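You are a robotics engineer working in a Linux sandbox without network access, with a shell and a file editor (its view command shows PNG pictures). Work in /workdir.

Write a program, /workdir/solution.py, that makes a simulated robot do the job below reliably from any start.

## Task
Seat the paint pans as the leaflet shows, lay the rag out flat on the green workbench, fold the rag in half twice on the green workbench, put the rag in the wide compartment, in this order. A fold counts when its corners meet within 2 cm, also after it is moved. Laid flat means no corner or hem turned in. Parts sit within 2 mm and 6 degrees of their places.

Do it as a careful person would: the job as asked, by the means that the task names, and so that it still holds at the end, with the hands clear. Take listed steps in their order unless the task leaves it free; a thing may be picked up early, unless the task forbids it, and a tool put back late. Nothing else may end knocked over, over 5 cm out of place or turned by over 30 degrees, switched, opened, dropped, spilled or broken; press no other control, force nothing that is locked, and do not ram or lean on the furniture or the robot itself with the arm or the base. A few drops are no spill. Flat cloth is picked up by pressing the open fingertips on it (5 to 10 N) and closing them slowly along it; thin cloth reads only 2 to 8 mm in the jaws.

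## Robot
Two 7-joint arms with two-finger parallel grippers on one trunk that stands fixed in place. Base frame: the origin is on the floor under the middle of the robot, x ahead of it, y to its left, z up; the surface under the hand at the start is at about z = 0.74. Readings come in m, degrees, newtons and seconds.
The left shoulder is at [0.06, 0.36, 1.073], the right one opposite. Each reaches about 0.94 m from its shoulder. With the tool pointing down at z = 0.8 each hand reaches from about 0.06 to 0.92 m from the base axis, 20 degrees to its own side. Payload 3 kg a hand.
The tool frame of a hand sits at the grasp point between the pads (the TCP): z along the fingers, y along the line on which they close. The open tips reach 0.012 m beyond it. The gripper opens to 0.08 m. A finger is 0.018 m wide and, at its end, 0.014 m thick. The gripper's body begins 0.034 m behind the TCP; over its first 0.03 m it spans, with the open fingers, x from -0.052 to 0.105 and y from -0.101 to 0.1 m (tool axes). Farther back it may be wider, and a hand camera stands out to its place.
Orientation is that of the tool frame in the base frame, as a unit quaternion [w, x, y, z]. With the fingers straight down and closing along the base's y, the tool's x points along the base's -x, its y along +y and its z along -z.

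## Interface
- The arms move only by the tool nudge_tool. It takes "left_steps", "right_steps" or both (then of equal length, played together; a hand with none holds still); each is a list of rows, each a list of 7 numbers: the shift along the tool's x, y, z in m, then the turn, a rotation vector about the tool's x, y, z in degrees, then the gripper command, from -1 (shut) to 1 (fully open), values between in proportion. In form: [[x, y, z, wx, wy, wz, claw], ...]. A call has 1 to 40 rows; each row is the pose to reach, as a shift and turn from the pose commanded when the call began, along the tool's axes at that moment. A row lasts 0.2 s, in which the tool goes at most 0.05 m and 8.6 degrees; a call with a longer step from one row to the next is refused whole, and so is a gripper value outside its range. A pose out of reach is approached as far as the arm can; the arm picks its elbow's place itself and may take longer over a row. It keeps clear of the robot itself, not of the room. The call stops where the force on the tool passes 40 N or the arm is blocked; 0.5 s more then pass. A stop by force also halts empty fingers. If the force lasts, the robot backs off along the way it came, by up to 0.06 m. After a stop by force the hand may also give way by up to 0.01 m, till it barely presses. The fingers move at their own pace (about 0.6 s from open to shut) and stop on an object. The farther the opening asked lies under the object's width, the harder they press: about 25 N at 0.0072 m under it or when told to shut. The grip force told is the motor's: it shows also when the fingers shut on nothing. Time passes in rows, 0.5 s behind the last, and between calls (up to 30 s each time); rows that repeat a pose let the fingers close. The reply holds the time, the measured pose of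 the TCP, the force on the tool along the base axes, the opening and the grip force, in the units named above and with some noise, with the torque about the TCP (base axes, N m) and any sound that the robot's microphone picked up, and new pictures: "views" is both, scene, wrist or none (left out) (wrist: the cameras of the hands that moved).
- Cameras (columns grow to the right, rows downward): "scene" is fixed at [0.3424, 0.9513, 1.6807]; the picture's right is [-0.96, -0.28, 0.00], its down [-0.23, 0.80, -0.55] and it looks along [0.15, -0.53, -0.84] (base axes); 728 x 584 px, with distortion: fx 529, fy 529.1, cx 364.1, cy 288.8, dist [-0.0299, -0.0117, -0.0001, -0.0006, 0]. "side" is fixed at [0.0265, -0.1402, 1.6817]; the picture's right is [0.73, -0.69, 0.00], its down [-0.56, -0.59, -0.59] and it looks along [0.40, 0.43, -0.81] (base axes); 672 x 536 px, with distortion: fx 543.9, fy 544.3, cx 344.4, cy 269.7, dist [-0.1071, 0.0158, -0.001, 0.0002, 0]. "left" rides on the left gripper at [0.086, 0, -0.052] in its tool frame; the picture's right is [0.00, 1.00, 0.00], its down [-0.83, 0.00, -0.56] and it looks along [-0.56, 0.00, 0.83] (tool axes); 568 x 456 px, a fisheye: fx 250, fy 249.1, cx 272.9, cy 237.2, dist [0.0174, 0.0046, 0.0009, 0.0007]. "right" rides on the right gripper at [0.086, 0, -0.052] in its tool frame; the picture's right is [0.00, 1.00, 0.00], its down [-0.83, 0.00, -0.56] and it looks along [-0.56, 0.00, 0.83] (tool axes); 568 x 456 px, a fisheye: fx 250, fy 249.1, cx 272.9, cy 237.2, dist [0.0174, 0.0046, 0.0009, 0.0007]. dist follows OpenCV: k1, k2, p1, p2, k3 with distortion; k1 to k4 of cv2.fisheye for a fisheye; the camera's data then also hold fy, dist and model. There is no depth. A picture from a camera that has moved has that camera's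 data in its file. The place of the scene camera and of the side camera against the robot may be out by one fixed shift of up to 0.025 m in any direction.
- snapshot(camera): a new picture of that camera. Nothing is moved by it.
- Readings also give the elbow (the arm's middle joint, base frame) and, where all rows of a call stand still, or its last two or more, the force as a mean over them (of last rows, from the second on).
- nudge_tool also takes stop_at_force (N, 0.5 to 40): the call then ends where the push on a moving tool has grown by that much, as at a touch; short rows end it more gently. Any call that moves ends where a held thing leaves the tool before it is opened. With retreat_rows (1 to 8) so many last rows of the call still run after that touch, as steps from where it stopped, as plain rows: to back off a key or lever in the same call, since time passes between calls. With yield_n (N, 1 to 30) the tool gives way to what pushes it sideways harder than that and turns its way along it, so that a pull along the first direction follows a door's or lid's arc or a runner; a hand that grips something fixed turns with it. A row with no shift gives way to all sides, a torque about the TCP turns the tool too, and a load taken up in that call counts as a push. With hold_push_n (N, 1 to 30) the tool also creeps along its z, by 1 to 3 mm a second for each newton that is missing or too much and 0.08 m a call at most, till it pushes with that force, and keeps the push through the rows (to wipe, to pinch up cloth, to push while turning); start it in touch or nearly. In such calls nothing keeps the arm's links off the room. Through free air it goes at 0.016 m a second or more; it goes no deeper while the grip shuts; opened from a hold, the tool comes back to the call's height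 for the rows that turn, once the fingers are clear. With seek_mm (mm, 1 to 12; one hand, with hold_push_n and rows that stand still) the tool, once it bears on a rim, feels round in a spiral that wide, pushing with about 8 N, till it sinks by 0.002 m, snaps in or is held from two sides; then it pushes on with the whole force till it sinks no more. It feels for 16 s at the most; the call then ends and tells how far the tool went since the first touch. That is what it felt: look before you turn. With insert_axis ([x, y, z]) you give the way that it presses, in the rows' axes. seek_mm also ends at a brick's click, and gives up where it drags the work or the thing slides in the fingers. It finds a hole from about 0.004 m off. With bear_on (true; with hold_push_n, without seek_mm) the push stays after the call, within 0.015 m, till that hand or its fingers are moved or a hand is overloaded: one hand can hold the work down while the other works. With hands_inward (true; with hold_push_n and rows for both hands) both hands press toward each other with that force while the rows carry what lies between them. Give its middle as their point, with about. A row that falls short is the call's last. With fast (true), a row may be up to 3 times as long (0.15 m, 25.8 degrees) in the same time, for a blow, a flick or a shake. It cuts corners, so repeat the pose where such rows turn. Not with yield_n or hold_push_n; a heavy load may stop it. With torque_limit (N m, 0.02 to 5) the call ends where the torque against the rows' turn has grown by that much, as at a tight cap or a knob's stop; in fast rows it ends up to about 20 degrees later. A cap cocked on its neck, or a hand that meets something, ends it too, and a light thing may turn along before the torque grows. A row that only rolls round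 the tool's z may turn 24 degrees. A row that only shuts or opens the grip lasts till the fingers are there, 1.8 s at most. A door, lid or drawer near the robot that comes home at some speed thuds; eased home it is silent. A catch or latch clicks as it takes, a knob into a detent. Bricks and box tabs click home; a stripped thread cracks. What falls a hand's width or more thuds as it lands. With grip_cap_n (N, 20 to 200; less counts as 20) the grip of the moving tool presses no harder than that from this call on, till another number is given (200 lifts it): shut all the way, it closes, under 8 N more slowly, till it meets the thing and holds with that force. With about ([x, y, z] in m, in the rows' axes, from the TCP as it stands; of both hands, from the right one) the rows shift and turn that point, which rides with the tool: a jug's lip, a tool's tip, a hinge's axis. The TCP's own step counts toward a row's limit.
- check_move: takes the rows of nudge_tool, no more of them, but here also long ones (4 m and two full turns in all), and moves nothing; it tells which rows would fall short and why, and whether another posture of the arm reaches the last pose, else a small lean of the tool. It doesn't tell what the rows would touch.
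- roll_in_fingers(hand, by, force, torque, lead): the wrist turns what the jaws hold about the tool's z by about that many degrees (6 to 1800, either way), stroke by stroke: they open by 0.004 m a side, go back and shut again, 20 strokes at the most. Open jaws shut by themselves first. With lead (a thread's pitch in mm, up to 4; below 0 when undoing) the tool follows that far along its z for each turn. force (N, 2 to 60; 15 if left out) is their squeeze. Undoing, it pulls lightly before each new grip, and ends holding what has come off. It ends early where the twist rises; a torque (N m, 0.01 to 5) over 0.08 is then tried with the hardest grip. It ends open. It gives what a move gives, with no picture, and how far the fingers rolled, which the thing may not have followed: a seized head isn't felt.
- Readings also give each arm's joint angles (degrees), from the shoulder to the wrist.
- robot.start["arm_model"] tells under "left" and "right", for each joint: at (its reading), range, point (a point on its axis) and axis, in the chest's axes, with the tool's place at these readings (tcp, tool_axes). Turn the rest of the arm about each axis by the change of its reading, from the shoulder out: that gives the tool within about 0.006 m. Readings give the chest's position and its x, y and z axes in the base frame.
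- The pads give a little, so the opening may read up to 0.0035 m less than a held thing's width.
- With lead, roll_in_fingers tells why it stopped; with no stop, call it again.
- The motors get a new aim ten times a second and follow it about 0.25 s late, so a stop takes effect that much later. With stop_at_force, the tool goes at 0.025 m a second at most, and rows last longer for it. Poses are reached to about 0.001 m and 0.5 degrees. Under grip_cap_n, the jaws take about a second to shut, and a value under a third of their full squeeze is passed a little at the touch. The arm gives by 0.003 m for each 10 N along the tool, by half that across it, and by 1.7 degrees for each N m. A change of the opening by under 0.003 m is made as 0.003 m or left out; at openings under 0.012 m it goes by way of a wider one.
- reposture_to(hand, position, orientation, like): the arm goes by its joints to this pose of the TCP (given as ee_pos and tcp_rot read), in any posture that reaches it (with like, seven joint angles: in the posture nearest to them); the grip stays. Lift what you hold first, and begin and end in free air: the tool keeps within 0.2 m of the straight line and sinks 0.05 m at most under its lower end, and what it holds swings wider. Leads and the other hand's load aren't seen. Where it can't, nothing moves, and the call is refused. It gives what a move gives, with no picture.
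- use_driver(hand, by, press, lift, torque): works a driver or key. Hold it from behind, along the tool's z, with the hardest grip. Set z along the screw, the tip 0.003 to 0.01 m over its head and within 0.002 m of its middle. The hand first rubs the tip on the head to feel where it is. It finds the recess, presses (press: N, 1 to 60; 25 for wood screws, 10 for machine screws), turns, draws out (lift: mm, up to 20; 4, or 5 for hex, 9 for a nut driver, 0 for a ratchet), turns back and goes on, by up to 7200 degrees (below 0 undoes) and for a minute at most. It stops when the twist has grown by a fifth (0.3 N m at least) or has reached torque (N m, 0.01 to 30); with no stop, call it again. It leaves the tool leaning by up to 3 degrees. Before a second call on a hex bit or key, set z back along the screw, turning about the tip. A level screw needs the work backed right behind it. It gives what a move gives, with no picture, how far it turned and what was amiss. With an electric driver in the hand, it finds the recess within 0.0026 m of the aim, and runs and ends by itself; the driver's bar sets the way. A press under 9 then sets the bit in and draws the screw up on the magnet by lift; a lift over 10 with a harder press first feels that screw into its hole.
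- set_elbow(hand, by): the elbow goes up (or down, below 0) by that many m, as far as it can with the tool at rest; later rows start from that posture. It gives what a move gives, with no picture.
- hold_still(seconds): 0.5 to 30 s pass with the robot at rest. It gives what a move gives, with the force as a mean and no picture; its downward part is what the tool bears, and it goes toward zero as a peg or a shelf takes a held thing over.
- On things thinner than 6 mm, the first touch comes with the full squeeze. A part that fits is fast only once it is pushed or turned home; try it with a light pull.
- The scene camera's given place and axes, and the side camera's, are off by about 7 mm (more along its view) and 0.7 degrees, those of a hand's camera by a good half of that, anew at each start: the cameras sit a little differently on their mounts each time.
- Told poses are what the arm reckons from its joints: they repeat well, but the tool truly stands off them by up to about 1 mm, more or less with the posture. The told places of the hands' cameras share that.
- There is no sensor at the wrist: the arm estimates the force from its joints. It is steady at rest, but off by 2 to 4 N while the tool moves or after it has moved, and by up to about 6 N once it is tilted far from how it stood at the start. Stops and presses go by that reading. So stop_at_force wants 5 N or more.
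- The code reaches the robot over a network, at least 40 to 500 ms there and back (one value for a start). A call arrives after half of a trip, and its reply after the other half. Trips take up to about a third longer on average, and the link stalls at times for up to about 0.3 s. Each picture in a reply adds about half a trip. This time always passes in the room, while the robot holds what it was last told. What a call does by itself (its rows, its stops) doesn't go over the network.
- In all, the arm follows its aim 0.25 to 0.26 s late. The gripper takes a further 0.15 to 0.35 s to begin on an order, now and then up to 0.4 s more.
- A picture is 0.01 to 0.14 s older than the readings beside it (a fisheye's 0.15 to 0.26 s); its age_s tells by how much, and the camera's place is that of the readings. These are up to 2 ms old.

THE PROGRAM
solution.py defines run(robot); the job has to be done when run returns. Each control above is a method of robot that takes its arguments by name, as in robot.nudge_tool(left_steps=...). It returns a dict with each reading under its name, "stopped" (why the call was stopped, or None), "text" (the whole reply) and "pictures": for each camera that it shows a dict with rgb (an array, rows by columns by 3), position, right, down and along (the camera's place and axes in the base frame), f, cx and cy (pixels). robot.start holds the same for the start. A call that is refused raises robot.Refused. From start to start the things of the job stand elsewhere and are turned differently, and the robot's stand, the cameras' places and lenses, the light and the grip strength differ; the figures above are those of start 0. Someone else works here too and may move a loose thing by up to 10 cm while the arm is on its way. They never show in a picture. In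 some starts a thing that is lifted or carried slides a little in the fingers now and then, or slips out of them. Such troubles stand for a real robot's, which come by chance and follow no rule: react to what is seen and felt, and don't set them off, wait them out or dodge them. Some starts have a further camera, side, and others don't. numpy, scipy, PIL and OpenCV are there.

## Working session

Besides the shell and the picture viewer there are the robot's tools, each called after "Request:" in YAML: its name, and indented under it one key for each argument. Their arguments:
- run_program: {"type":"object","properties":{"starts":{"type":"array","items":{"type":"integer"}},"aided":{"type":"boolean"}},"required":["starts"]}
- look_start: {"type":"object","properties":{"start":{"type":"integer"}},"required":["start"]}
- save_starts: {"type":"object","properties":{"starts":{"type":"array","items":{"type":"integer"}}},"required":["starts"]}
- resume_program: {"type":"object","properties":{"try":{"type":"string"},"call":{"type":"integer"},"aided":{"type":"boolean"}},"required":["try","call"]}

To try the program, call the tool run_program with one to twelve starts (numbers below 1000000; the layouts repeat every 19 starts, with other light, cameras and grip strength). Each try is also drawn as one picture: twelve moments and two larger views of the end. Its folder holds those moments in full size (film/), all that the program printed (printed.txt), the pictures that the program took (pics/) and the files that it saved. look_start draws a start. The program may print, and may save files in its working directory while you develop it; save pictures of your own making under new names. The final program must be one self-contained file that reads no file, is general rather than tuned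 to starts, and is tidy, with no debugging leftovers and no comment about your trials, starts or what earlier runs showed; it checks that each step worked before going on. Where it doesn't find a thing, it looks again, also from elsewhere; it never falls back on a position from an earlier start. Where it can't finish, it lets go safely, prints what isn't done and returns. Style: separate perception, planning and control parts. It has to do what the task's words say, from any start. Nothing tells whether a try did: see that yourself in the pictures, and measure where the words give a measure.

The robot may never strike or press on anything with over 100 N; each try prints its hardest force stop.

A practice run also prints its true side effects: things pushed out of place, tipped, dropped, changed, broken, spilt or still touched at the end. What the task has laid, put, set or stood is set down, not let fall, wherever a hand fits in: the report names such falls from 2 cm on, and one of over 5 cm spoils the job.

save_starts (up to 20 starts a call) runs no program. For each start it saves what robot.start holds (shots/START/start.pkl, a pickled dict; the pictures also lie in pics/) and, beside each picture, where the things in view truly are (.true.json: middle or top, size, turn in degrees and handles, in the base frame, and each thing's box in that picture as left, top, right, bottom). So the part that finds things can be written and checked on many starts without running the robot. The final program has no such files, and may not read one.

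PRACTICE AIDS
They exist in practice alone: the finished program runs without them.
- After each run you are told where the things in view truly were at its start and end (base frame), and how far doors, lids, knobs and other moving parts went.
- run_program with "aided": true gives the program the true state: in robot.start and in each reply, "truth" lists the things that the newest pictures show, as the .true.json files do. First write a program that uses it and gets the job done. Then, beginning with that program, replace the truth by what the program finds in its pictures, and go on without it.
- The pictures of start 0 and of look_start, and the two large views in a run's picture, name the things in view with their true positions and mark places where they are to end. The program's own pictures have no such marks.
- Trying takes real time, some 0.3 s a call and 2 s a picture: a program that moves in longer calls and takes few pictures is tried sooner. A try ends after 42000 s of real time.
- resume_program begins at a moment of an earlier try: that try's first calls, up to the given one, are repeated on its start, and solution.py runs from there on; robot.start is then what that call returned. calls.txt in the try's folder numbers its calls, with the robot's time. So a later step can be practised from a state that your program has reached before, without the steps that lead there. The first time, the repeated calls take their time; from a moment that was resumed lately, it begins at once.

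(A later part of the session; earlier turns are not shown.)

Request:
run_program:
  starts: [152,153,154,155,156,157,158,159,160,161,162,163]

```text
start 152: the program ran to its end; ended at 2480 s after 1055 calls; force stops 0; side effects: none; picture: runs/096_start152/film.png
truly, at the start (base frame, m): yellow paint pan middle [0.408, 0.63, 0.756], turned 1.0 degrees; orange paint pan middle [0.345, 0.548, 0.756], turned 3.0 degrees; red paint pan middle [0.401, 0.475, 0.756], turned 6.0 degrees; pink paint pan middle [0.329, 0.401, 0.756], turned 2.0 degrees; purple paint pan middle [0.328, 0.757, 0.756], turned 31.0 degrees; blue paint pan middle [0.397, 0.383, 0.756], turned 150.0 degrees; teal paint pan middle [0.408, 0.548, 0.756], turned -3.0 degrees; green paint pan middle [0.321, 0.486, 0.756], turned 91.0 degrees; brown paint pan middle [0.306, 0.652, 0.751], turned -180.0 degrees; black paint pan middle [0.417, 0.722, 0.756], turned -11.0 degrees; rag middle [0.475, 0.019, 0.766], its own corners [[0.517, 0.038, 0.741], [0.443, 0.127, 0.742], [0.529, 0.08, 0.78], [0.473, -0.075, 0.741]], 19% lying open; green workbench top [0.707, 0.518, 0.74], turned 90.0 degrees; wide compartment top [0.577, 0.641, 0.755], turned 90.0 degrees; paint board middle [0.515, 0.548, 0.75], turned -90.0 degrees; sketch box middle [0.577, 0.548, 0.761], turned -90.0 degrees
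truly, at the end (base frame, m): yellow paint pan middle [0.632, 0.499, 0.762], turned -91.0 degrees; orange paint pan middle [0.633, 0.464, 0.762], turned -90.0 degrees; red paint pan middle [0.633, 0.43, 0.762], turned -90.0 degrees; pink paint pan middle [0.632, 0.396, 0.762], turned -90.0 degrees; purple paint pan middle [0.633, 0.362, 0.762], turned -90.0 degrees; blue paint pan middle [0.53, 0.498, 0.762], turned 90.0 degrees; teal paint pan middle [0.53, 0.464, 0.762], turned -90.0 degrees; green paint pan middle [0.531, 0.431, 0.762], turned 91.0 degrees; brown paint pan middle [0.531, 0.396, 0.762], turned 90.0 degrees; black paint pan middle [0.53, 0.362, 0.762], turned -90.0 degrees; rag middle [0.579, 0.642, 0.76], its own corners [[0.498, 0.705, 0.774], [0.501, 0.705, 0.76], [0.5, 0.709, 0.762], [0.499, 0.705, 0.763]], 26% lying open; green workbench top [0.707, 0.518, 0.74], turned 90.0 degrees; wide compartment top [0.577, 0.641, 0.755], turned 90.0 degrees; paint board middle [0.515, 0.548, 0.75], turned -90.0 degrees; sketch box middle [0.577, 0.547, 0.761], turned -90.0 degrees
Setback: the rag is in the compartment, but its corners do not meet.
Setback: the corners of the folded rag do not meet.
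Setback: a corner of the folded rag is tucked in.
The pans are seated, and the rag lies folded in the wide compartment.

start 153: the program ran to its end; ended at 812 s after 370 calls; force stops 0; side effects: none; picture: runs/096_start153/film.png
truly, at the start (base frame, m): yellow paint pan middle [0.408, 0.63, 0.756], turned 1.0 degrees; orange paint pan middle [0.33, 0.54, 0.756], turned 36.0 degrees; red paint pan middle [0.408, 0.466, 0.756], turned 0.0 degrees; pink paint pan middle [0.315, 0.387, 0.755], turned 90.0 degrees; purple paint pan middle [0.321, 0.699, 0.756], turned -43.0 degrees; blue paint pan middle [0.408, 0.384, 0.756], turned 3.0 degrees; teal paint pan middle [0.408, 0.548, 0.756], turned -3.0 degrees; green paint pan middle [0.345, 0.466, 0.756], turned -1.0 degrees; brown paint pan middle [0.345, 0.63, 0.756], turned 0.0 degrees; black paint pan middle [0.377, 0.76, 0.756], turned 108.0 degrees; rag middle [0.515, 0.011, 0.767], its own corners [[0.563, 0.024, 0.741], [0.497, 0.104, 0.741], [0.566, 0.063, 0.797], [0.497, -0.11, 0.741]], 21% lying open; green workbench top [0.707, 0.518, 0.74], turned 90.0 degrees; wide compartment top [0.577, 0.641, 0.755], turned 90.0 degrees; paint board middle [0.515, 0.548, 0.75], turned -90.0 degrees; sketch box middle [0.577, 0.548, 0.761], turned -90.0 degrees
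truly, at the end (base frame, m): yellow paint pan middle [0.633, 0.498, 0.762], turned -90.0 degrees; orange paint pan middle [0.633, 0.465, 0.762], turned -90.0 degrees; red paint pan middle [0.633, 0.431, 0.762], turned -90.0 degrees; pink paint pan middle [0.633, 0.397, 0.762], turned -90.0 degrees; purple paint pan middle [0.633, 0.362, 0.762], turned -90.0 degrees; blue paint pan middle [0.531, 0.499, 0.762], turned -90.0 degrees; teal paint pan middle [0.53, 0.464, 0.762], turned -90.0 degrees; green paint pan middle [0.532, 0.43, 0.762], turned -90.0 degrees; brown paint pan middle [0.532, 0.396, 0.762], turned -90.0 degrees; black paint pan middle [0.53, 0.362, 0.762], turned 90.0 degrees; rag middle [0.575, 0.648, 0.759], its own corners [[0.496, 0.716, 0.764], [0.502, 0.715, 0.764], [0.492, 0.714, 0.757], [0.492, 0.715, 0.761]], 26% lying open; green workbench top [0.707, 0.518, 0.74], turned 90.0 degrees; wide compartment top [0.577, 0.641, 0.755], turned 90.0 degrees; paint board middle [0.515, 0.548, 0.75], turned -90.0 degrees; sketch box middle [0.577, 0.548, 0.761], turned -90.0 degrees; paint leaflet middle [0.828, 0.502, 0.873], turned -92.0 degrees
The pans are seated, and the rag lies folded in the wide compartment.

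start 154: the program ran to its end; ended at 3145 s after 1320 calls; force stops 0; side effects: none; picture: runs/096_start154/film.png
truly, at the start (base frame, m): yellow paint pan middle [0.408, 0.63, 0.756], turned 1.0 degrees; orange paint pan middle [0.317, 0.537, 0.755], turned -81.0 degrees; red paint pan middle [0.415, 0.492, 0.756], turned 101.0 degrees; pink paint pan middle [0.312, 0.392, 0.754], turned -71.0 degrees; purple paint pan middle [0.308, 0.742, 0.753], turned -102.0 degrees; blue paint pan middle [0.408, 0.384, 0.756], turned 3.0 degrees; teal paint pan middle [0.408, 0.548, 0.756], turned -3.0 degrees; green paint pan middle [0.323, 0.456, 0.756], turned 42.0 degrees; brown paint pan middle [0.321, 0.612, 0.756], turned -33.0 degrees; black paint pan middle [0.408, 0.712, 0.756], turned -2.0 degrees; rag middle [0.469, 0.021, 0.766], its own corners [[0.504, 0.051, 0.754], [0.444, 0.113, 0.758], [0.506, 0.076, 0.799], [0.457, -0.073, 0.741]], 20% lying open; green workbench top [0.707, 0.518, 0.74], turned 90.0 degrees; wide compartment top [0.577, 0.641, 0.755], turned 90.0 degrees; paint board middle [0.515, 0.548, 0.75], turned -90.0 degrees; sketch box middle [0.577, 0.548, 0.761], turned -90.0 degrees
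truly, at the end (base frame, m): yellow paint pan middle [0.633, 0.499, 0.762], turned -90.0 degrees; orange paint pan middle [0.634, 0.465, 0.762], turned 90.0 degrees; red paint pan middle [0.633, 0.431, 0.762], turned -90.0 degrees; pink paint pan middle [0.633, 0.397, 0.762], turned 91.0 degrees; purple paint pan middle [0.633, 0.362, 0.762], turned -90.0 degrees; blue paint pan middle [0.531, 0.499, 0.762], turned -90.0 degrees; teal paint pan middle [0.532, 0.465, 0.762], turned -90.0 degrees; green paint pan middle [0.532, 0.431, 0.762], turned -90.0 degrees; brown paint pan middle [0.532, 0.396, 0.762], turned -90.0 degrees; black paint pan middle [0.532, 0.363, 0.762], turned -90.0 degrees; rag middle [0.584, 0.648, 0.759], its own corners [[0.497, 0.71, 0.757], [0.502, 0.714, 0.756], [0.502, 0.711, 0.766], [0.512, 0.699, 0.759]], 26% lying open; green workbench top [0.707, 0.518, 0.74], turned 90.0 degrees; wide compartment top [0.577, 0.641, 0.755], turned 90.0 degrees; paint board middle [0.515, 0.548, 0.75], turned -90.0 degrees; sketch box middle [0.577, 0.548, 0.761], turned -90.0 degrees; paint leaflet middle [0.846, 0.477, 0.873], turned -92.0 degrees
Setback: the rag is in the compartment, but its corners do not meet.
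Setback: the first fold is not true.
Setback: the rag is in the compartment, but its corners do not meet.
The pans are seated, and the rag lies folded in the wide compartment.

start 155: the program ran to its end; ended at 8238 s after 3398 calls; force stops 1, the hardest at 40 N; side effects: none; picture: runs/096_start155/film.png
truly, at the start (base frame, m): yellow paint pan middle [0.358, 0.63, 0.756], turned 1.0 degrees; orange paint pan middle [0.261, 0.528, 0.754], turned 137.0 degrees; red paint pan middle [0.358, 0.466, 0.756], turned 0.0 degrees; pink paint pan middle [0.258, 0.408, 0.751], turned -179.0 degrees; purple paint pan middle [0.279, 0.675, 0.756], turned 11.0 degrees; blue paint pan middle [0.319, 0.38, 0.756], turned -174.0 degrees; teal paint pan middle [0.346, 0.535, 0.756], turned 19.0 degrees; green paint pan middle [0.295, 0.466, 0.756], turned -1.0 degrees; brown paint pan middle [0.284, 0.591, 0.756], turned 123.0 degrees; black paint pan middle [0.37, 0.746, 0.756], turned -3.0 degrees; rag middle [0.409, 0.065, 0.765], its own corners [[0.459, 0.087, 0.744], [0.407, 0.179, 0.741], [0.473, 0.113, 0.772], [0.418, -0.047, 0.741]], 20% lying open; green workbench top [0.657, 0.518, 0.74], turned 90.0 degrees; wide compartment top [0.527, 0.641, 0.755], turned 90.0 degrees
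truly, at the end (base frame, m): yellow paint pan middle [0.583, 0.498, 0.762], turned -90.0 degrees; orange paint pan middle [0.583, 0.464, 0.762], turned -90.0 degrees; red paint pan middle [0.583, 0.43, 0.762], turned -90.0 degrees; pink paint pan middle [0.583, 0.396, 0.762], turned 90.0 degrees; purple paint pan middle [0.583, 0.362, 0.762], turned -90.0 degrees; blue paint pan middle [0.482, 0.498, 0.762], turned 90.0 degrees; teal paint pan middle [0.48, 0.464, 0.762], turned -90.0 degrees; green paint pan middle [0.481, 0.43, 0.762], turned -90.0 degrees; brown paint pan middle [0.481, 0.396, 0.762], turned 90.0 degrees; black paint pan middle [0.481, 0.362, 0.762], turned -90.0 degrees; rag middle [0.533, 0.644, 0.76], its own corners [[0.453, 0.713, 0.761], [0.446, 0.691, 0.764], [0.446, 0.704, 0.756], [0.45, 0.701, 0.756]], 27% lying open; green workbench top [0.657, 0.518, 0.74], turned 90.0 degrees; wide compartment top [0.527, 0.641, 0.755], turned 90.0 degrees; paint board middle [0.465, 0.548, 0.75], turned -90.0 degrees; sketch box middle [0.527, 0.547, 0.761], turned -90.0 degrees
Setback: the corners of the folded rag do not meet.
Setback: the rag does not lie folded in the compartment.
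Setback: the second fold is not true.
Setback: the corners of the folded rag do not meet.
Setback: the second fold is not true.
Setback: a corner of the folded rag is tucked in.
Setback: the corners of the folded rag do not meet.
Setback: the rag is in the compartment, but its corners do not meet.
Setback: a corner stands up that the second fold would tuck in.
Setback: the corners of the folded rag do not meet.
Setback: a corner stands up that the second fold would tuck in.
Setback: the rag is in the compartment, but its corners do not meet.
Setback: a corner stands up that the second fold would tuck in.
Setback: a corner stands up that the second fold would tuck in.
Setback: the second fold is not true.
Setback: a corner of the folded rag is tucked in.
Setback: a corner stands up that the second fold would tuck in.
Setback: a corner stands up that the second fold would tuck in.
Setback: a corner stands up that the second fold would tuck in.
The pans are seated, and the rag lies folded in the wide compartment.

start 156: the program ran to its end; ended at 1475 s after 677 calls; force stops 0; side effects: none; picture: runs/096_start156/film.png
truly, at the start (base frame, m): yellow paint pan middle [0.408, 0.63, 0.756], turned 1.0 degrees; orange paint pan middle [0.306, 0.555, 0.752], turned -150.0 degrees; red paint pan middle [0.408, 0.466, 0.756], turned 0.0 degrees; pink paint pan middle [0.345, 0.384, 0.756], turned 2.0 degrees; purple paint pan middle [0.343, 0.74, 0.756], turned 60.0 degrees; blue paint pan middle [0.408, 0.384, 0.756], turned 3.0 degrees; teal paint pan middle [0.408, 0.548, 0.756], turned -3.0 degrees; green paint pan middle [0.323, 0.48, 0.756], turned 124.0 degrees; brown paint pan middle [0.324, 0.663, 0.756], turned -89.0 degrees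; black paint pan middle [0.408, 0.712, 0.756], turned -2.0 degrees; rag middle [0.551, 0.077, 0.766], its own corners [[0.604, 0.088, 0.749], [0.542, 0.174, 0.745], [0.616, 0.124, 0.774], [0.56, -0.044, 0.742]], 19% lying open; green workbench top [0.707, 0.518, 0.74], turned 90.0 degrees; wide compartment top [0.577, 0.642, 0.755], turned 90.0 degrees; paint board middle [0.515, 0.548, 0.75], turned -90.0 degrees; sketch box middle [0.577, 0.548, 0.761], turned -90.0 degrees
truly, at the end (base frame, m): yellow paint pan middle [0.633, 0.498, 0.762], turned -90.0 degrees; orange paint pan middle [0.634, 0.465, 0.762], turned 90.0 degrees; red paint pan middle [0.634, 0.43, 0.762], turned -90.0 degrees; pink paint pan middle [0.634, 0.396, 0.762], turned -89.0 degrees; purple paint pan middle [0.635, 0.363, 0.762], turned -89.0 degrees; blue paint pan middle [0.532, 0.498, 0.762], turned -90.0 degrees; teal paint pan middle [0.531, 0.463, 0.762], turned -90.0 degrees; green paint pan middle [0.532, 0.43, 0.762], turned 91.0 degrees; brown paint pan middle [0.533, 0.395, 0.762], turned -90.0 degrees; black paint pan middle [0.532, 0.361, 0.762], turned -90.0 degrees; rag middle [0.579, 0.648, 0.759], its own corners [[0.498, 0.707, 0.758], [0.494, 0.711, 0.759], [0.497, 0.708, 0.764], [0.499, 0.712, 0.758]], 26% lying open; green workbench top [0.707, 0.518, 0.74], turned 90.0 degrees; wide compartment top [0.577, 0.641, 0.755], turned 90.0 degrees; paint board middle [0.515, 0.548, 0.75], turned -90.0 degrees; sketch box middle [0.577, 0.547, 0.761], turned -90.0 degrees; paint leaflet middle [0.854, 0.446, 0.873], turned -96.0 degrees
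Setback: the corners of the folded rag do not meet.
The pans are seated, and the rag lies folded in the wide compartment.

start 157: the program ran to its end; ended at 891 s after 419 calls; force stops 0; side effects: none; picture: runs/096_start157/film.png
truly, at the start (base frame, m): yellow paint pan middle [0.408, 0.73, 0.756], turned 1.0 degrees; orange paint pan middle [0.361, 0.651, 0.756], turned -3.0 degrees; red paint pan middle [0.408, 0.566, 0.756], turned 0.0 degrees; pink paint pan middle [0.307, 0.489, 0.753], turned 128.0 degrees; purple paint pan middle [0.335, 0.851, 0.756], turned -179.0 degrees; blue paint pan middle [0.408, 0.484, 0.756], turned 3.0 degrees; teal paint pan middle [0.408, 0.648, 0.756], turned -3.0 degrees; green paint pan middle [0.345, 0.566, 0.756], turned -1.0 degrees; brown paint pan middle [0.311, 0.763, 0.753], turned -22.0 degrees; black paint pan middle [0.409, 0.859, 0.756], turned -35.0 degrees; rag middle [0.544, 0.139, 0.765], its own corners [[0.593, 0.138, 0.741], [0.554, 0.255, 0.754], [0.568, 0.145, 0.792], [0.53, 0.005, 0.741]], 23% lying open; green workbench top [0.707, 0.618, 0.74], turned 90.0 degrees; wide compartment top [0.577, 0.742, 0.755], turned 90.0 degrees; paint board middle [0.515, 0.648, 0.75], turned -90.0 degrees; sketch box middle [0.577, 0.648, 0.761], turned -90.0 degrees; blue t-shirt middle [0.765, -0.229, 0.735], its own corners (two of the hem, then the upper outer ends) [[0.77, -0.148, 0.702], [0.788, -0.224, 0.701], [0.667, -0.245, 0.701], [0.838, -0.168, 0.703]], the middle of its top edge [0.712, -0.321, 0.702], 17% lying open
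truly, at the end (base frame, m): yellow paint pan middle [0.633, 0.599, 0.762], turned -90.0 degrees; orange paint pan middle [0.633, 0.566, 0.762], turned -90.0 degrees; red paint pan middle [0.633, 0.532, 0.762], turned -90.0 degrees; pink paint pan middle [0.633, 0.498, 0.762], turned -90.0 degrees; purple paint pan middle [0.633, 0.463, 0.762], turned 90.0 degrees; blue paint pan middle [0.531, 0.599, 0.762], turned -89.0 degrees; teal paint pan middle [0.531, 0.566, 0.762], turned -90.0 degrees; green paint pan middle [0.531, 0.531, 0.762], turned -90.0 degrees; brown paint pan middle [0.53, 0.497, 0.762], turned -90.0 degrees; black paint pan middle [0.531, 0.464, 0.762], turned 90.0 degrees; rag middle [0.581, 0.747, 0.759], its own corners [[0.496, 0.806, 0.765], [0.502, 0.812, 0.756], [0.5, 0.81, 0.757], [0.498, 0.81, 0.759]], 26% lying open; green workbench top [0.707, 0.618, 0.74], turned 90.0 degrees; wide compartment top [0.577, 0.742, 0.755], turned 90.0 degrees; paint board middle [0.515, 0.648, 0.75], turned -90.0 degrees; sketch box middle [0.577, 0.648, 0.761], turned -90.0 degrees
Setback: a corner stands up that the second fold would tuck in.
The pans are seated, and the rag lies folded in the wide compartment.

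start 158: the program ran to its end; ended at 678 s after 347 calls; force stops 0; side effects: none; picture: runs/096_start158/film.png
truly, at the start (base frame, m): yellow paint pan middle [0.408, 0.652, 0.756], turned -118.0 degrees; orange paint pan middle [0.345, 0.572, 0.756], turned -91.0 degrees; red paint pan middle [0.408, 0.466, 0.756], turned 0.0 degrees; pink paint pan middle [0.345, 0.384, 0.756], turned 2.0 degrees; purple paint pan middle [0.333, 0.75, 0.756], turned 93.0 degrees; blue paint pan middle [0.408, 0.384, 0.756], turned 3.0 degrees; teal paint pan middle [0.408, 0.548, 0.756], turned -3.0 degrees; green paint pan middle [0.307, 0.502, 0.753], turned -48.0 degrees; brown paint pan middle [0.342, 0.646, 0.756], turned 174.0 degrees; black paint pan middle [0.408, 0.712, 0.756], turned -2.0 degrees; rag middle [0.539, 0.048, 0.765], its own corners [[0.583, 0.067, 0.741], [0.523, 0.141, 0.741], [0.597, 0.085, 0.788], [0.565, -0.075, 0.742]], 20% lying open; green workbench top [0.707, 0.518, 0.74], turned 90.0 degrees; wide compartment top [0.577, 0.641, 0.755], turned 90.0 degrees; paint board middle [0.515, 0.548, 0.75], turned -90.0 degrees; sketch box middle [0.577, 0.548, 0.761], turned -90.0 degrees
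truly, at the end (base frame, m): yellow paint pan middle [0.633, 0.499, 0.762], turned 90.0 degrees; orange paint pan middle [0.632, 0.465, 0.762], turned -90.0 degrees; red paint pan middle [0.632, 0.43, 0.762], turned -90.0 degrees; pink paint pan middle [0.634, 0.396, 0.762], turned -90.0 degrees; purple paint pan middle [0.632, 0.362, 0.762], turned 90.0 degrees; blue paint pan middle [0.531, 0.498, 0.762], turned -90.0 degrees; teal paint pan middle [0.53, 0.464, 0.762], turned -90.0 degrees; green paint pan middle [0.531, 0.431, 0.762], turned -91.0 degrees; brown paint pan middle [0.531, 0.397, 0.762], turned 91.0 degrees; black paint pan middle [0.531, 0.363, 0.762], turned -90.0 degrees; rag middle [0.579, 0.645, 0.76], its own corners [[0.494, 0.703, 0.767], [0.497, 0.703, 0.756], [0.496, 0.699, 0.757], [0.493, 0.707, 0.767]], 27% lying open; green workbench top [0.707, 0.518, 0.74], turned 90.0 degrees; wide compartment top [0.577, 0.641, 0.755], turned 90.0 degrees; paint board middle [0.515, 0.548, 0.75], turned -90.0 degrees; sketch box middle [0.577, 0.548, 0.761], turned -90.0 degrees; paint leaflet middle [0.841, 0.523, 0.873], turned -93.0 degrees
The pans are seated, and the rag lies folded in the wide compartment.

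start 159: the program ran to its end; ended at 2616 s after 1055 calls; force stops 0; side effects: none; picture: runs/096_start159/film.png
truly, at the start (base frame, m): yellow paint pan middle [0.404, 0.643, 0.756], turned 103.0 degrees; orange paint pan middle [0.351, 0.557, 0.756], turned -175.0 degrees; red paint pan middle [0.408, 0.466, 0.756], turned 0.0 degrees; pink paint pan middle [0.345, 0.384, 0.756], turned 2.0 degrees; purple paint pan middle [0.323, 0.745, 0.756], turned 81.0 degrees; blue paint pan middle [0.408, 0.384, 0.756], turned 3.0 degrees; teal paint pan middle [0.408, 0.548, 0.756], turned -3.0 degrees; green paint pan middle [0.345, 0.466, 0.756], turned -1.0 degrees; brown paint pan middle [0.314, 0.685, 0.754], turned -35.0 degrees; black paint pan middle [0.336, 0.614, 0.756], turned -92.0 degrees; rag middle [0.537, 0.063, 0.766], its own corners [[0.587, 0.079, 0.743], [0.516, 0.135, 0.741], [0.585, 0.131, 0.791], [0.545, -0.049, 0.741]], 20% lying open; green workbench top [0.707, 0.518, 0.74], turned 90.0 degrees; wide compartment top [0.577, 0.641, 0.755], turned 90.0 degrees; paint board middle [0.515, 0.548, 0.75], turned -90.0 degrees; sketch box middle [0.577, 0.548, 0.761], turned -90.0 degrees
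truly, at the end (base frame, m): yellow paint pan middle [0.634, 0.499, 0.762], turned 90.0 degrees; orange paint pan middle [0.633, 0.464, 0.762], turned 90.0 degrees; red paint pan middle [0.634, 0.43, 0.762], turned -90.0 degrees; pink paint pan middle [0.634, 0.396, 0.762], turned -90.0 degrees; purple paint pan middle [0.633, 0.362, 0.762], turned 90.0 degrees; blue paint pan middle [0.532, 0.499, 0.762], turned -90.0 degrees; teal paint pan middle [0.531, 0.465, 0.762], turned -90.0 degrees; green paint pan middle [0.531, 0.431, 0.762], turned -90.0 degrees; brown paint pan middle [0.531, 0.396, 0.762], turned -89.0 degrees; black paint pan middle [0.531, 0.363, 0.762], turned -90.0 degrees; rag middle [0.576, 0.646, 0.761], its own corners [[0.5, 0.716, 0.762], [0.499, 0.72, 0.761], [0.498, 0.72, 0.757], [0.507, 0.71, 0.769]], 25% lying open; green workbench top [0.707, 0.518, 0.74], turned 90.0 degrees; wide compartment top [0.577, 0.641, 0.755], turned 90.0 degrees; paint board middle [0.515, 0.548, 0.75], turned -90.0 degrees; sketch box middle [0.577, 0.548, 0.761], turned -90.0 degrees
Setback: the rag does not lie folded in the compartment.
Setback: the rag does not lie folded in the compartment.
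The pans are seated, and the rag lies folded in the wide compartment.

start 160: the program ran to its end; ended at 5897 s after 2479 calls; force stops 0; side effects: none; picture: runs/096_start160/film.png
truly, at the start (base frame, m): yellow paint pan middle [0.36, 0.608, 0.756], turned 86.0 degrees; orange paint pan middle [0.295, 0.498, 0.756], turned 3.0 degrees; red paint pan middle [0.358, 0.416, 0.756], turned 0.0 degrees; pink paint pan middle [0.295, 0.334, 0.756], turned 2.0 degrees; purple paint pan middle [0.261, 0.642, 0.754], turned 108.0 degrees; blue paint pan middle [0.358, 0.334, 0.756], turned 3.0 degrees; teal paint pan middle [0.362, 0.481, 0.756], turned 106.0 degrees; green paint pan middle [0.273, 0.419, 0.756], turned 75.0 degrees; brown paint pan middle [0.272, 0.567, 0.756], turned -100.0 degrees; black paint pan middle [0.294, 0.709, 0.756], turned -126.0 degrees; rag middle [0.52, -0.003, 0.766], its own corners [[0.584, 0.018, 0.749], [0.508, 0.092, 0.75], [0.579, 0.038, 0.804], [0.539, -0.109, 0.741]], 20% lying open; green workbench top [0.657, 0.468, 0.74], turned 90.0 degrees; wide compartment top [0.527, 0.591, 0.755], turned 90.0 degrees
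truly, at the end (base frame, m): yellow paint pan middle [0.581, 0.447, 0.762], turned 91.0 degrees; orange paint pan middle [0.582, 0.413, 0.762], turned -89.0 degrees; red paint pan middle [0.582, 0.379, 0.762], turned -89.0 degrees; pink paint pan middle [0.583, 0.345, 0.762], turned -89.0 degrees; purple paint pan middle [0.583, 0.311, 0.762], turned 91.0 degrees; blue paint pan middle [0.479, 0.445, 0.762], turned -89.0 degrees; teal paint pan middle [0.48, 0.411, 0.762], turned 90.0 degrees; green paint pan middle [0.48, 0.377, 0.762], turned -89.0 degrees; brown paint pan middle [0.481, 0.344, 0.762], turned -89.0 degrees; black paint pan middle [0.481, 0.309, 0.762], turned 91.0 degrees; rag middle [0.523, 0.6, 0.759], its own corners [[0.438, 0.661, 0.759], [0.438, 0.663, 0.761], [0.437, 0.656, 0.766], [0.44, 0.661, 0.758]], 26% lying open; green workbench top [0.657, 0.468, 0.74], turned 90.0 degrees; wide compartment top [0.524, 0.588, 0.755], turned 91.0 degrees; paint board middle [0.465, 0.498, 0.75], turned -90.0 degrees; sketch box middle [0.525, 0.495, 0.761], turned -89.0 degrees
Setback: a corner stands up that the second fold would tuck in.
Setback: the rag does not lie folded in the compartment.
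Setback: the first fold is not true.
Setback: the first fold is not true.
Setback: a corner of the folded rag is tucked in.
Setback: the second fold is not true.
Setback: the corners of the folded rag do not meet.
Setback: a corner stands up that the second fold would tuck in.
Setback: the corners of the folded rag do not meet.
Setback: a corner of the folded rag is tucked in.
The pans are seated, and the rag lies folded in the wide compartment.

start 161: the program ran to its end; ended at 5291 s after 2222 calls; force stops 1, the hardest at 50 N; side effects: none; picture: runs/096_start161/film.png
truly, at the start (base frame, m): yellow paint pan middle [0.358, 0.68, 0.756], turned 1.0 degrees; orange paint pan middle [0.351, 0.761, 0.756], turned -89.0 degrees; red paint pan middle [0.358, 0.516, 0.756], turned 0.0 degrees; pink paint pan middle [0.295, 0.434, 0.756], turned 2.0 degrees; purple paint pan middle [0.261, 0.806, 0.753], turned -17.0 degrees; blue paint pan middle [0.358, 0.434, 0.756], turned 3.0 degrees; teal paint pan middle [0.343, 0.617, 0.756], turned -92.0 degrees; green paint pan middle [0.294, 0.5, 0.756], turned 37.0 degrees; brown paint pan middle [0.295, 0.68, 0.756], turned 0.0 degrees; black paint pan middle [0.358, 0.817, 0.756], turned -84.0 degrees; rag middle [0.504, 0.161, 0.765], its own corners [[0.563, 0.161, 0.755], [0.488, 0.246, 0.756], [0.531, 0.177, 0.814], [0.497, 0.041, 0.741]], 22% lying open; green workbench top [0.657, 0.568, 0.74], turned 90.0 degrees; wide compartment top [0.527, 0.691, 0.755], turned 90.0 degrees
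truly, at the end (base frame, m): yellow paint pan middle [0.581, 0.547, 0.762], turned -90.0 degrees; orange paint pan middle [0.58, 0.513, 0.762], turned -90.0 degrees; red paint pan middle [0.58, 0.478, 0.762], turned -90.0 degrees; pink paint pan middle [0.58, 0.444, 0.762], turned 90.0 degrees; purple paint pan middle [0.58, 0.41, 0.762], turned -90.0 degrees; blue paint pan middle [0.48, 0.548, 0.762], turned -90.0 degrees; teal paint pan middle [0.479, 0.514, 0.762], turned -90.0 degrees; green paint pan middle [0.479, 0.48, 0.762], turned -90.0 degrees; brown paint pan middle [0.478, 0.445, 0.762], turned -90.0 degrees; black paint pan middle [0.479, 0.412, 0.762], turned -91.0 degrees; rag middle [0.529, 0.696, 0.759], its own corners [[0.451, 0.757, 0.767], [0.447, 0.756, 0.762], [0.443, 0.759, 0.76], [0.444, 0.759, 0.759]], 26% lying open; green workbench top [0.657, 0.568, 0.74], turned 90.0 degrees; wide compartment top [0.526, 0.69, 0.755], turned 90.0 degrees; paint board middle [0.465, 0.598, 0.75], turned -90.0 degrees; sketch box middle [0.526, 0.596, 0.761], turned -90.0 degrees
Setback: the second fold is not true.
Setback: a corner stands up that the second fold would tuck in.
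Setback: the corners of the folded rag do not meet.
Setback: the corners of the folded rag do not meet.
Setback: a corner stands up that the second fold would tuck in.
Setback: a corner of the folded rag is tucked in.
Setback: a corner stands up that the second fold would tuck in.
Setback: the corners of the folded rag do not meet.
The pans are seated, and the rag lies folded in the wide compartment.

start 162: the program ran to its end; ended at 2801 s after 1086 calls; force stops 0; side effects: none; picture: runs/096_start162/film.png
truly, at the start (base frame, m): yellow paint pan middle [0.408, 0.63, 0.756], turned 1.0 degrees; orange paint pan middle [0.308, 0.547, 0.753], turned -102.0 degrees; red paint pan middle [0.408, 0.495, 0.756], turned 73.0 degrees; pink paint pan middle [0.345, 0.384, 0.756], turned 2.0 degrees; purple paint pan middle [0.322, 0.702, 0.756], turned 107.0 degrees; blue paint pan middle [0.408, 0.384, 0.756], turned 3.0 degrees; teal paint pan middle [0.414, 0.562, 0.756], turned 133.0 degrees; green paint pan middle [0.329, 0.48, 0.756], turned 100.0 degrees; brown paint pan middle [0.326, 0.618, 0.756], turned 142.0 degrees; black paint pan middle [0.379, 0.737, 0.756], turned 177.0 degrees; rag middle [0.507, 0.028, 0.766], its own corners [[0.549, 0.032, 0.741], [0.5, 0.139, 0.743], [0.57, 0.082, 0.806], [0.477, -0.115, 0.741]], 23% lying open; green workbench top [0.707, 0.518, 0.74], turned 90.0 degrees; wide compartment top [0.577, 0.641, 0.755], turned 90.0 degrees; paint board middle [0.515, 0.548, 0.75], turned -90.0 degrees; sketch box middle [0.577, 0.548, 0.761], turned -90.0 degrees
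truly, at the end (base frame, m): yellow paint pan middle [0.632, 0.496, 0.762], turned -89.0 degrees; orange paint pan middle [0.633, 0.463, 0.762], turned 91.0 degrees; red paint pan middle [0.633, 0.428, 0.762], turned 91.0 degrees; pink paint pan middle [0.634, 0.394, 0.762], turned -89.0 degrees; purple paint pan middle [0.634, 0.361, 0.762], turned 91.0 degrees; blue paint pan middle [0.53, 0.494, 0.762], turned -89.0 degrees; teal paint pan middle [0.531, 0.46, 0.762], turned 91.0 degrees; green paint pan middle [0.531, 0.426, 0.762], turned 91.0 degrees; brown paint pan middle [0.532, 0.392, 0.762], turned 91.0 degrees; black paint pan middle [0.533, 0.358, 0.762], turned 91.0 degrees; rag middle [0.578, 0.639, 0.759], its own corners [[0.497, 0.702, 0.766], [0.493, 0.701, 0.758], [0.491, 0.7, 0.757], [0.495, 0.705, 0.756]], 27% lying open; green workbench top [0.707, 0.518, 0.74], turned 90.0 degrees; wide compartment top [0.574, 0.638, 0.755], turned 91.0 degrees; paint board middle [0.515, 0.548, 0.75], turned -90.0 degrees; sketch box middle [0.576, 0.544, 0.761], turned -89.0 degrees; paint leaflet middle [0.848, 0.458, 0.873], turned -93.0 degrees
Setback: the first fold is not true.
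Setback: the first fold is not true.
Setback: the rag is not folded a second time.
Setback: the rag is in the compartment, but its corners do not meet.
Setback: a corner stands up that the second fold would tuck in.
Setback: the corners of the folded rag do not meet.
The pans are seated, and the rag lies folded in the wide compartment.

start 163: the program ran to its end; ended at 7365 s after 3124 calls; force stops 1, the hardest at 50 N; side effects: none; picture: runs/096_start163/film.png
truly, at the start (base frame, m): yellow paint pan middle [0.416, 0.613, 0.756], turned -150.0 degrees; orange paint pan middle [0.329, 0.762, 0.756], turned 90.0 degrees; red paint pan middle [0.408, 0.466, 0.756], turned 0.0 degrees; pink paint pan middle [0.345, 0.384, 0.756], turned 2.0 degrees; purple paint pan middle [0.345, 0.712, 0.756], turned -3.0 degrees; blue paint pan middle [0.408, 0.384, 0.756], turned 3.0 degrees; teal paint pan middle [0.4, 0.536, 0.756], turned 23.0 degrees; green paint pan middle [0.345, 0.466, 0.756], turned -1.0 degrees; brown paint pan middle [0.311, 0.554, 0.754], turned 61.0 degrees; black paint pan middle [0.356, 0.628, 0.756], turned -94.0 degrees; rag middle [0.589, 0.05, 0.765], its own corners [[0.624, 0.074, 0.741], [0.547, 0.141, 0.748], [0.611, 0.038, 0.792], [0.593, -0.097, 0.741]], 24% lying open; green workbench top [0.707, 0.518, 0.74], turned 90.0 degrees; wide compartment top [0.577, 0.641, 0.755], turned 90.0 degrees; paint board middle [0.515, 0.548, 0.75], turned -90.0 degrees; sketch box middle [0.577, 0.548, 0.761], turned -90.0 degrees
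truly, at the end (base frame, m): yellow paint pan middle [0.633, 0.498, 0.762], turned 90.0 degrees; orange paint pan middle [0.633, 0.464, 0.762], turned 90.0 degrees; red paint pan middle [0.632, 0.43, 0.762], turned -90.0 degrees; pink paint pan middle [0.633, 0.396, 0.762], turned -90.0 degrees; purple paint pan middle [0.633, 0.362, 0.762], turned -89.0 degrees; blue paint pan middle [0.531, 0.498, 0.762], turned -90.0 degrees; teal paint pan middle [0.531, 0.464, 0.762], turned -90.0 degrees; green paint pan middle [0.531, 0.43, 0.762], turned -90.0 degrees; brown paint pan middle [0.531, 0.396, 0.762], turned -90.0 degrees; black paint pan middle [0.53, 0.362, 0.762], turned -90.0 degrees; rag middle [0.579, 0.648, 0.76], its own corners [[0.499, 0.714, 0.756], [0.502, 0.713, 0.758], [0.5, 0.717, 0.771], [0.512, 0.718, 0.767]], 26% lying open; green workbench top [0.707, 0.518, 0.74], turned 90.0 degrees; wide compartment top [0.577, 0.641, 0.755], turned 90.0 degrees; paint board middle [0.515, 0.548, 0.75], turned -90.0 degrees; sketch box middle [0.577, 0.548, 0.761], turned -90.0 degrees
Setback: a corner stands up that the second fold would tuck in.
Setback: the rag does not lie folded in the compartment.
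Setback: the rag is in the compartment, but its corners do not meet.
Setback: the corners of the folded rag do not meet.
Setback: the corners of the folded rag do not meet.
Setback: the first fold is not true.
Setback: a corner stands up that the second fold would tuck in.
Setback: the first fold is not true.
Setback: the corners of the folded rag do not meet.
Setback: a corner stands up that the second fold would tuck in.
Setback: a corner stands up that the second fold would tuck in.
Setback: the corners of the folded rag do not meet.
Setback: a corner of the folded rag is tucked in.
The pans are seated, and the rag lies folded in the wide compartment.
```

```bash
cd /workdir; cat dev/gaps.py; python dev/gaps.py <<'E'
{152:[[0.498, 0.705, 0.774], [0.501, 0.705, 0.76], [0.5, 0.709, 0.762], [0.499, 0.705, 0.763]],
153:[[0.496, 0.716, 0.764], [0.502, 0.715, 0.764], [0.492, 0.714, 0.757], [0.492, 0.715, 0.761]],
154:[[0.497, 0.71, 0.757], [0.502, 0.714, 0.756], [0.502, 0.711, 0.766], [0.512, 0.699, 0.759]],
155:[[0.453, 0.713, 0.761], [0.446, 0.691, 0.764], [0.446, 0.704, 0.756], [0.45, 0.701, 0.756]],
156:[[0.498, 0.707, 0.758], [0.494, 0.711, 0.759], [0.497, 0.708, 0.764], [0.499, 0.712, 0.758]],
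157:[[0.496, 0.806, 0.765], [0.502, 0.812, 0.756], [0.5, 0.81, 0.757], [0.498, 0.81, 0.759]],
158:[[0.494, 0.703, 0.767], [0.497, 0.703, 0.756], [0.496, 0.699, 0.757], [0.493, 0.707, 0.767]],
159:[[0.5, 0.716, 0.762], [0.499, 0.72, 0.761], [0.498, 0.72, 0.757], [0.507, 0.71, 0.769]],
160:[[0.438, 0.661, 0.759], [0.438, 0.663, 0.761], [0.437, 0.656, 0.766], [0.44, 0.661, 0.758]],
161:[[0.451, 0.757, 0.767], [0.447, 0.756, 0.762], [0.443, 0.759, 0.76], [0.444, 0.759, 0.759]],
162:[[0.497, 0.702, 0.766], [0.493, 0.701, 0.758], [0.491, 0.7, 0.757], [0.495, 0.705, 0.756]],
163:[[0.499, 0.714, 0.756], [0.502, 0.713, 0.758], [0.5, 0.717, 0.771], [0.512, 0.718, 0.767]]}
E
cat dev/finals.py; python dev/finals.py 96
```

```text
import numpy as np,sys,ast
for k,c in ast.literal_eval(sys.stdin.read()).items():
    c=np.array(c); d=np.linalg.norm(c[:,None]-c[None],axis=2); d2=np.linalg.norm(c[:,None,:2]-c[None,:,:2],axis=2)
    print(k,round(d.max()*1000,1),'plan',round(d2.max()*1000,1))
152 14.3 plan 4.5
153 12.2 plan 10.0
154 18.7 plan 18.6
155 23.3 plan 23.1
156 7.5 plan 5.7
157 12.4 plan 8.5
158 13.2 plan 8.5
159 18.0 plan 13.5
160 9.9 plan 7.1
161 10.8 plan 8.2
162 11.0 plan 6.4
163 17.5 plan 13.6
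exec(open('/workdir/dev/lib.py').read())
ims=[]
for d in sorted(glob.glob(f'/workdir/runs/{int(sys.argv[1]):03d}_start*')):
    fs=sorted(glob.glob(d+'/pics/*_left.png'),key=lambda f:int(f.split('/')[-1].split('_')[0]))
    V=[View(loadpic(f),Mount()) for f in fs[-5:]]; v=[v for v in V if v.camera.origin[2]>1.0][-1]
    im=np.ascontiguousarray(bgr(v.colours(Grid(v.camera.origin,.135,.76,.0008).points()))); cv2.putText(im,d.split('start')[-1],(4,20),0,.7,(0,255,255),2); ims.append(im)
montage(ims,'v/a.png',4,1.0)
```

View /workdir/v/a.png

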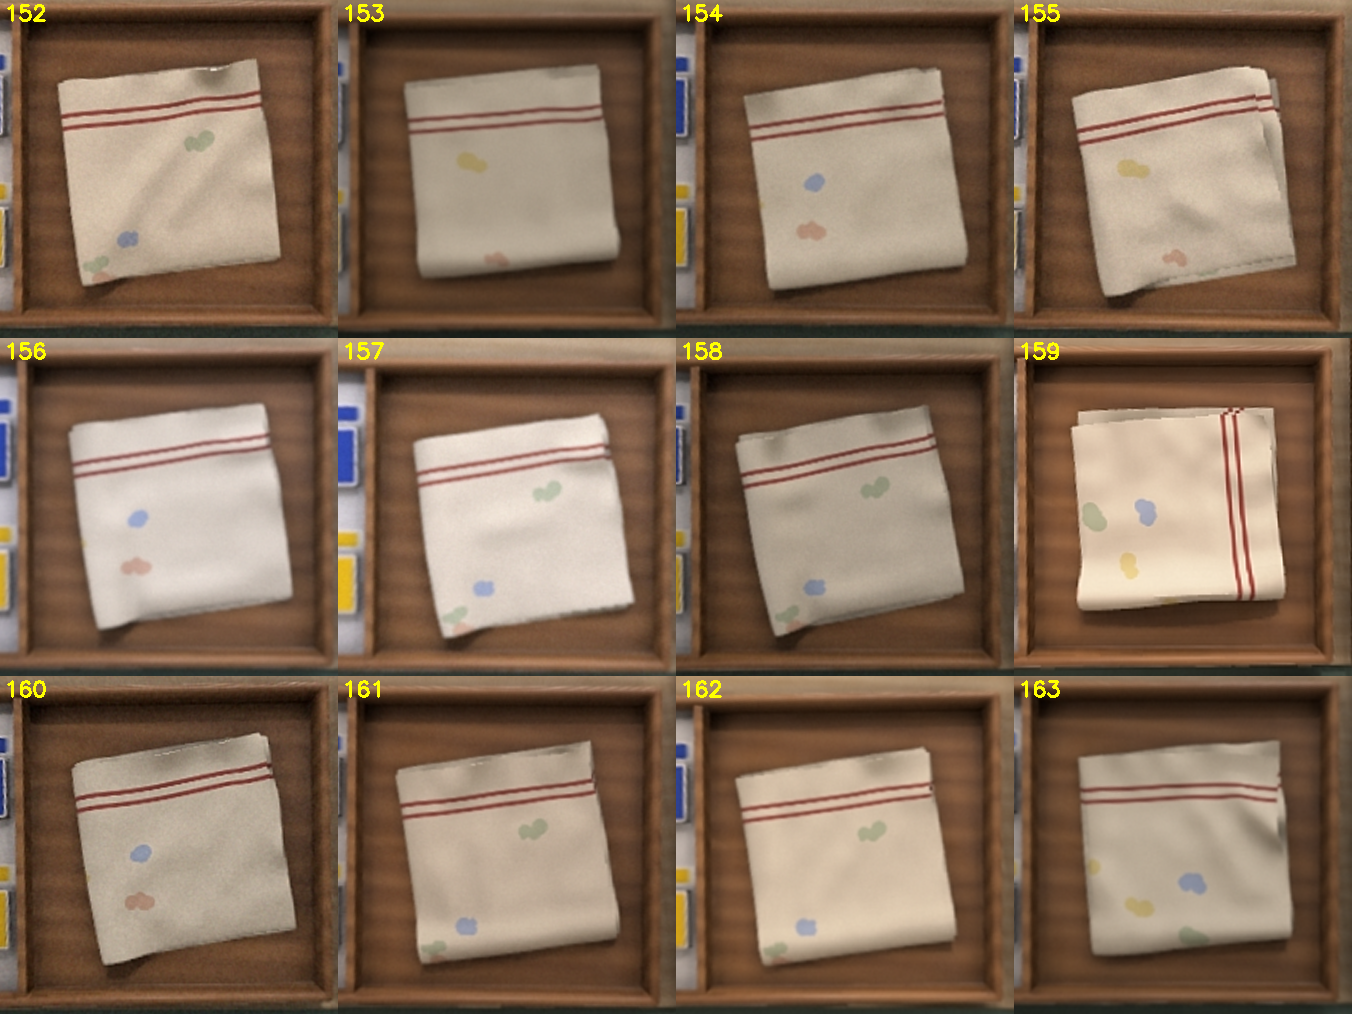

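```bash
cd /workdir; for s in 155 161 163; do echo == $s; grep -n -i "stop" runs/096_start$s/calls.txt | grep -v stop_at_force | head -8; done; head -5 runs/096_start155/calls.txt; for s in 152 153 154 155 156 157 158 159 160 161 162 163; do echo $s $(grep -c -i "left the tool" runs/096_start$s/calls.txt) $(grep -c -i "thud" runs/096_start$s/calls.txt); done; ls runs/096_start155
```

```text
== 155
== 161
== 163
1 1.8 s nudge_tool
2 5.8 s nudge_tool
3 5.9 s snapshot
4 12.0 s nudge_tool
5 12.1 s snapshot
152 0 0
153 0 0
154 0 0
155 0 0
156 0 0
157 0 0
158 0 0
159 0 0
160 0 0
161 0 0
162 0 0
163 0 0
calls.txt
film
film.png
pics
printed.txt
solution.py
```

```bash
cd /workdir; cat > /tmp/p.py <<'E'
import numpy as np
# yellow orange red pink purple blue teal green brown black ; compartment, box middle
D={152:([(632,499),(633,464),(633,430),(632,396),(633,362),(530,498),(530,464),(531,431),(531,396),(530,362)],(577,641),(577,547)),
153:([(633,498),(633,465),(633,431),(633,397),(633,362),(531,499),(530,464),(532,430),(532,396),(530,362)],(577,641),(577,548)),
154:([(633,499),(634,465),(633,431),(633,397),(633,362),(531,499),(532,465),(532,431),(532,396),(532,363)],(577,641),(577,548)),
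155:([(583,498),(583,464),(583,430),(583,396),(583,362),(482,498),(480,464),(481,430),(481,396),(481,362)],(527,641),(527,547)),
156:([(633,498),(634,465),(634,430),(634,396),(635,363),(532,498),(531,463),(532,430),(533,395),(532,361)],(577,641),(577,547)),
157:([(633,599),(633,566),(633,532),(633,498),(633,463),(531,599),(531,566),(531,531),(530,497),(531,464)],(577,742),(577,648)),
158:([(633,499),(632,465),(632,430),(634,396),(632,362),(531,498),(530,464),(531,431),(531,397),(531,363)],(577,641),(577,548)),
159:([(634,499),(633,464),(634,430),(634,396),(633,362),(532,499),(531,465),(531,431),(531,396),(531,363)],(577,641),(577,548)),
160:([(581,447),(582,413),(582,379),(583,345),(583,311),(479,445),(480,411),(480,377),(481,344),(481,309)],(524,588),(525,495)),
161:([(581,547),(580,513),(580,478),(580,444),(580,410),(480,548),(479,514),(479,480),(478,445),(479,412)],(526,690),(526,596)),
162:([(632,496),(633,463),(633,428),(634,394),(634,361),(530,494),(531,460),(531,426),(532,392),(533,358)],(574,638),(576,544)),
163:([(633,498),(633,464),(632,430),(633,396),(633,362),(531,498),(531,464),(531,430),(531,396),(530,362)],(577,641),(577,548))}
W=np.array([[x,-117.2+34*k] for x in (55.8,-46.2) for k in (2,1,0,-1,-2)])
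for s,(p,c,b) in D.items():
    y=np.subtract(c,b)/np.hypot(*np.subtract(c,b)); R=np.array([[y[1],-y[0]],y])
    e=np.linalg.norm((np.array(p)-b)@R.T-W,axis=1); print(s,'worst pan offset mm',e.max().round(1))
E
python /tmp/p.py; cmp solution.py runs/096_start155/solution.py && echo "solution.py is the version that was run"; grep -n "#" solution.py | grep -v "=====" | cut -c1-150; grep -n -i "start \|trial\|debug\|pickle\|imwrite\|\bopen(" solution.py | cut -c1-150; grep -n "print(" solution.py | cut -c1-140
```

```text
152 worst pan offset mm 1.4
153 worst pan offset mm 1.4
154 worst pan offset mm 1.4
155 worst pan offset mm 1.2
156 worst pan offset mm 2.5
157 worst pan offset mm 1.2
158 worst pan offset mm 1.4
159 worst pan offset mm 1.4
160 worst pan offset mm 0.9
161 worst pan offset mm 2.0
162 worst pan offset mm 2.0
163 worst pan offset mm 1.1
solution.py is the version that was run
16:# The robot.
23:FINGER_PROFILE = ((0.0, 0.014), (0.015, 0.014), (0.031, 0.026), (0.046, 0.026))  # height, thickness
24:BODY_SPANS = (((-0.052, 0.035), (-0.101, 0.101)), ((0.035, 0.105), (-0.045, 0.045)))  # x, y
28:# A pan, in a frame on the middle of its top face with x along its length.
32:# The paint set, in the frame of the tray: on its top face, amid the swatches, x toward the leaflet.
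33:# Each well lies behind the swatch of its colour; they are listed in the leaflet's order.
47:# The rag.
61:# Geometry
186:# Perception: pictures
289:# Perception: the tray and the pans
292:BLOOM = 0.17  # pixels by which a pale area spreads into a dark one
561:# Perception: the bench and the rag
816:        # The top layer ends at the innermost line of edges, so depth is favoured as far as a tip may lie.
872:# Planning: the pans
1055:# Planning: the rag
1058:# Ways of laying hanging cloth down. Each station: advance, height of the TCP over the bench, lean.
1059:# They set out shallowly, so that the lower end is drawn along and does not tuck under.
1062:# The way of fingers that press a corner down: inset, height.
1066:# How blunt a corner may be, from what height on its tip is mended, and how high it may stand at the most.
1345:# Planning: sliding, folding and stowing the rag
1348:# The first fold hangs the rag by its middle line and lays it down: advance, height, lean.
1350:# The second fold turns one end over like a page: share of the way, height, outward lean.
1352:# The folded rag hangs by its four corners and is laid along a diagonal of the compartment.
1354:# Where the under fingertip holds cloth that juts over the bench's edge: inward, height.
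1356:RELEASE = ((0.005, 0.0, 0.02), (0.015, 0.002, 0.03), (0.02, 0.005, 0.03), (0.05, 0.03, 0.03))  # advance, rise, opening
1361:# How far apart the tips may lie, and how high the cloth next to them may stand: pressed on the bench, and loose in the box.
1364:# The top half of the first fold comes out this much too long.
1366:# Toward its open side: where the strip is taken, and how far the taken end is led as it turns over.
1533:# Control: the arms
1664:# Control: seating the pans
1671:    # Looks over the paint set, ever farther afield: x and y on the tray, turn, pitch, distance.
1702:    # Moving and looking.
1843:    # Handling.
2017:# Control: seeing and handling the rag
2035:    # Moving and looking.
2136:    # Handling.
2242:# Control: laying out, folding and stowing the rag
2248:    # After how many handlings in all the rag counts as worn, and is given up.
2251:    # Where the bench's right-hand edge is used.
2264:    # Opening the rag out.
2379:    # Folding.
2434:    # Stowing.
2483:# The job
385:    start = np.concatenate([np.zeros(4), mount.error if calibrate else []])
465:    def errors(trial):
466:        return edge_errors(view, edges, frame.moved(trial[:3], trial[3:]), half)
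472:        change = least_squares(lambda trial: np.concatenate([errors(trial), 0.6 * trial / freedom]), change,
1381:        radius = max(length((start.position - self.pivot)[:2]) for start in self.poses.values())
1416:        start = EDGE_HOLD[0]
1418:        return [self.pose(start + share * way, height, lean).shifted(share * drift * self.frame.axes[:, 0])
1443:    start = wrapped(angle, edge.yaw - 15 * way, 90)
2506:            print(f"Setback: {reason}.")
2519:        print("The pans are seated, and the rag lies folded in the wide compartment.")
2522:        print(f"Not done: {trouble}." + ("" if rag else " The rag has not been laid out, folded or stowed."))
```

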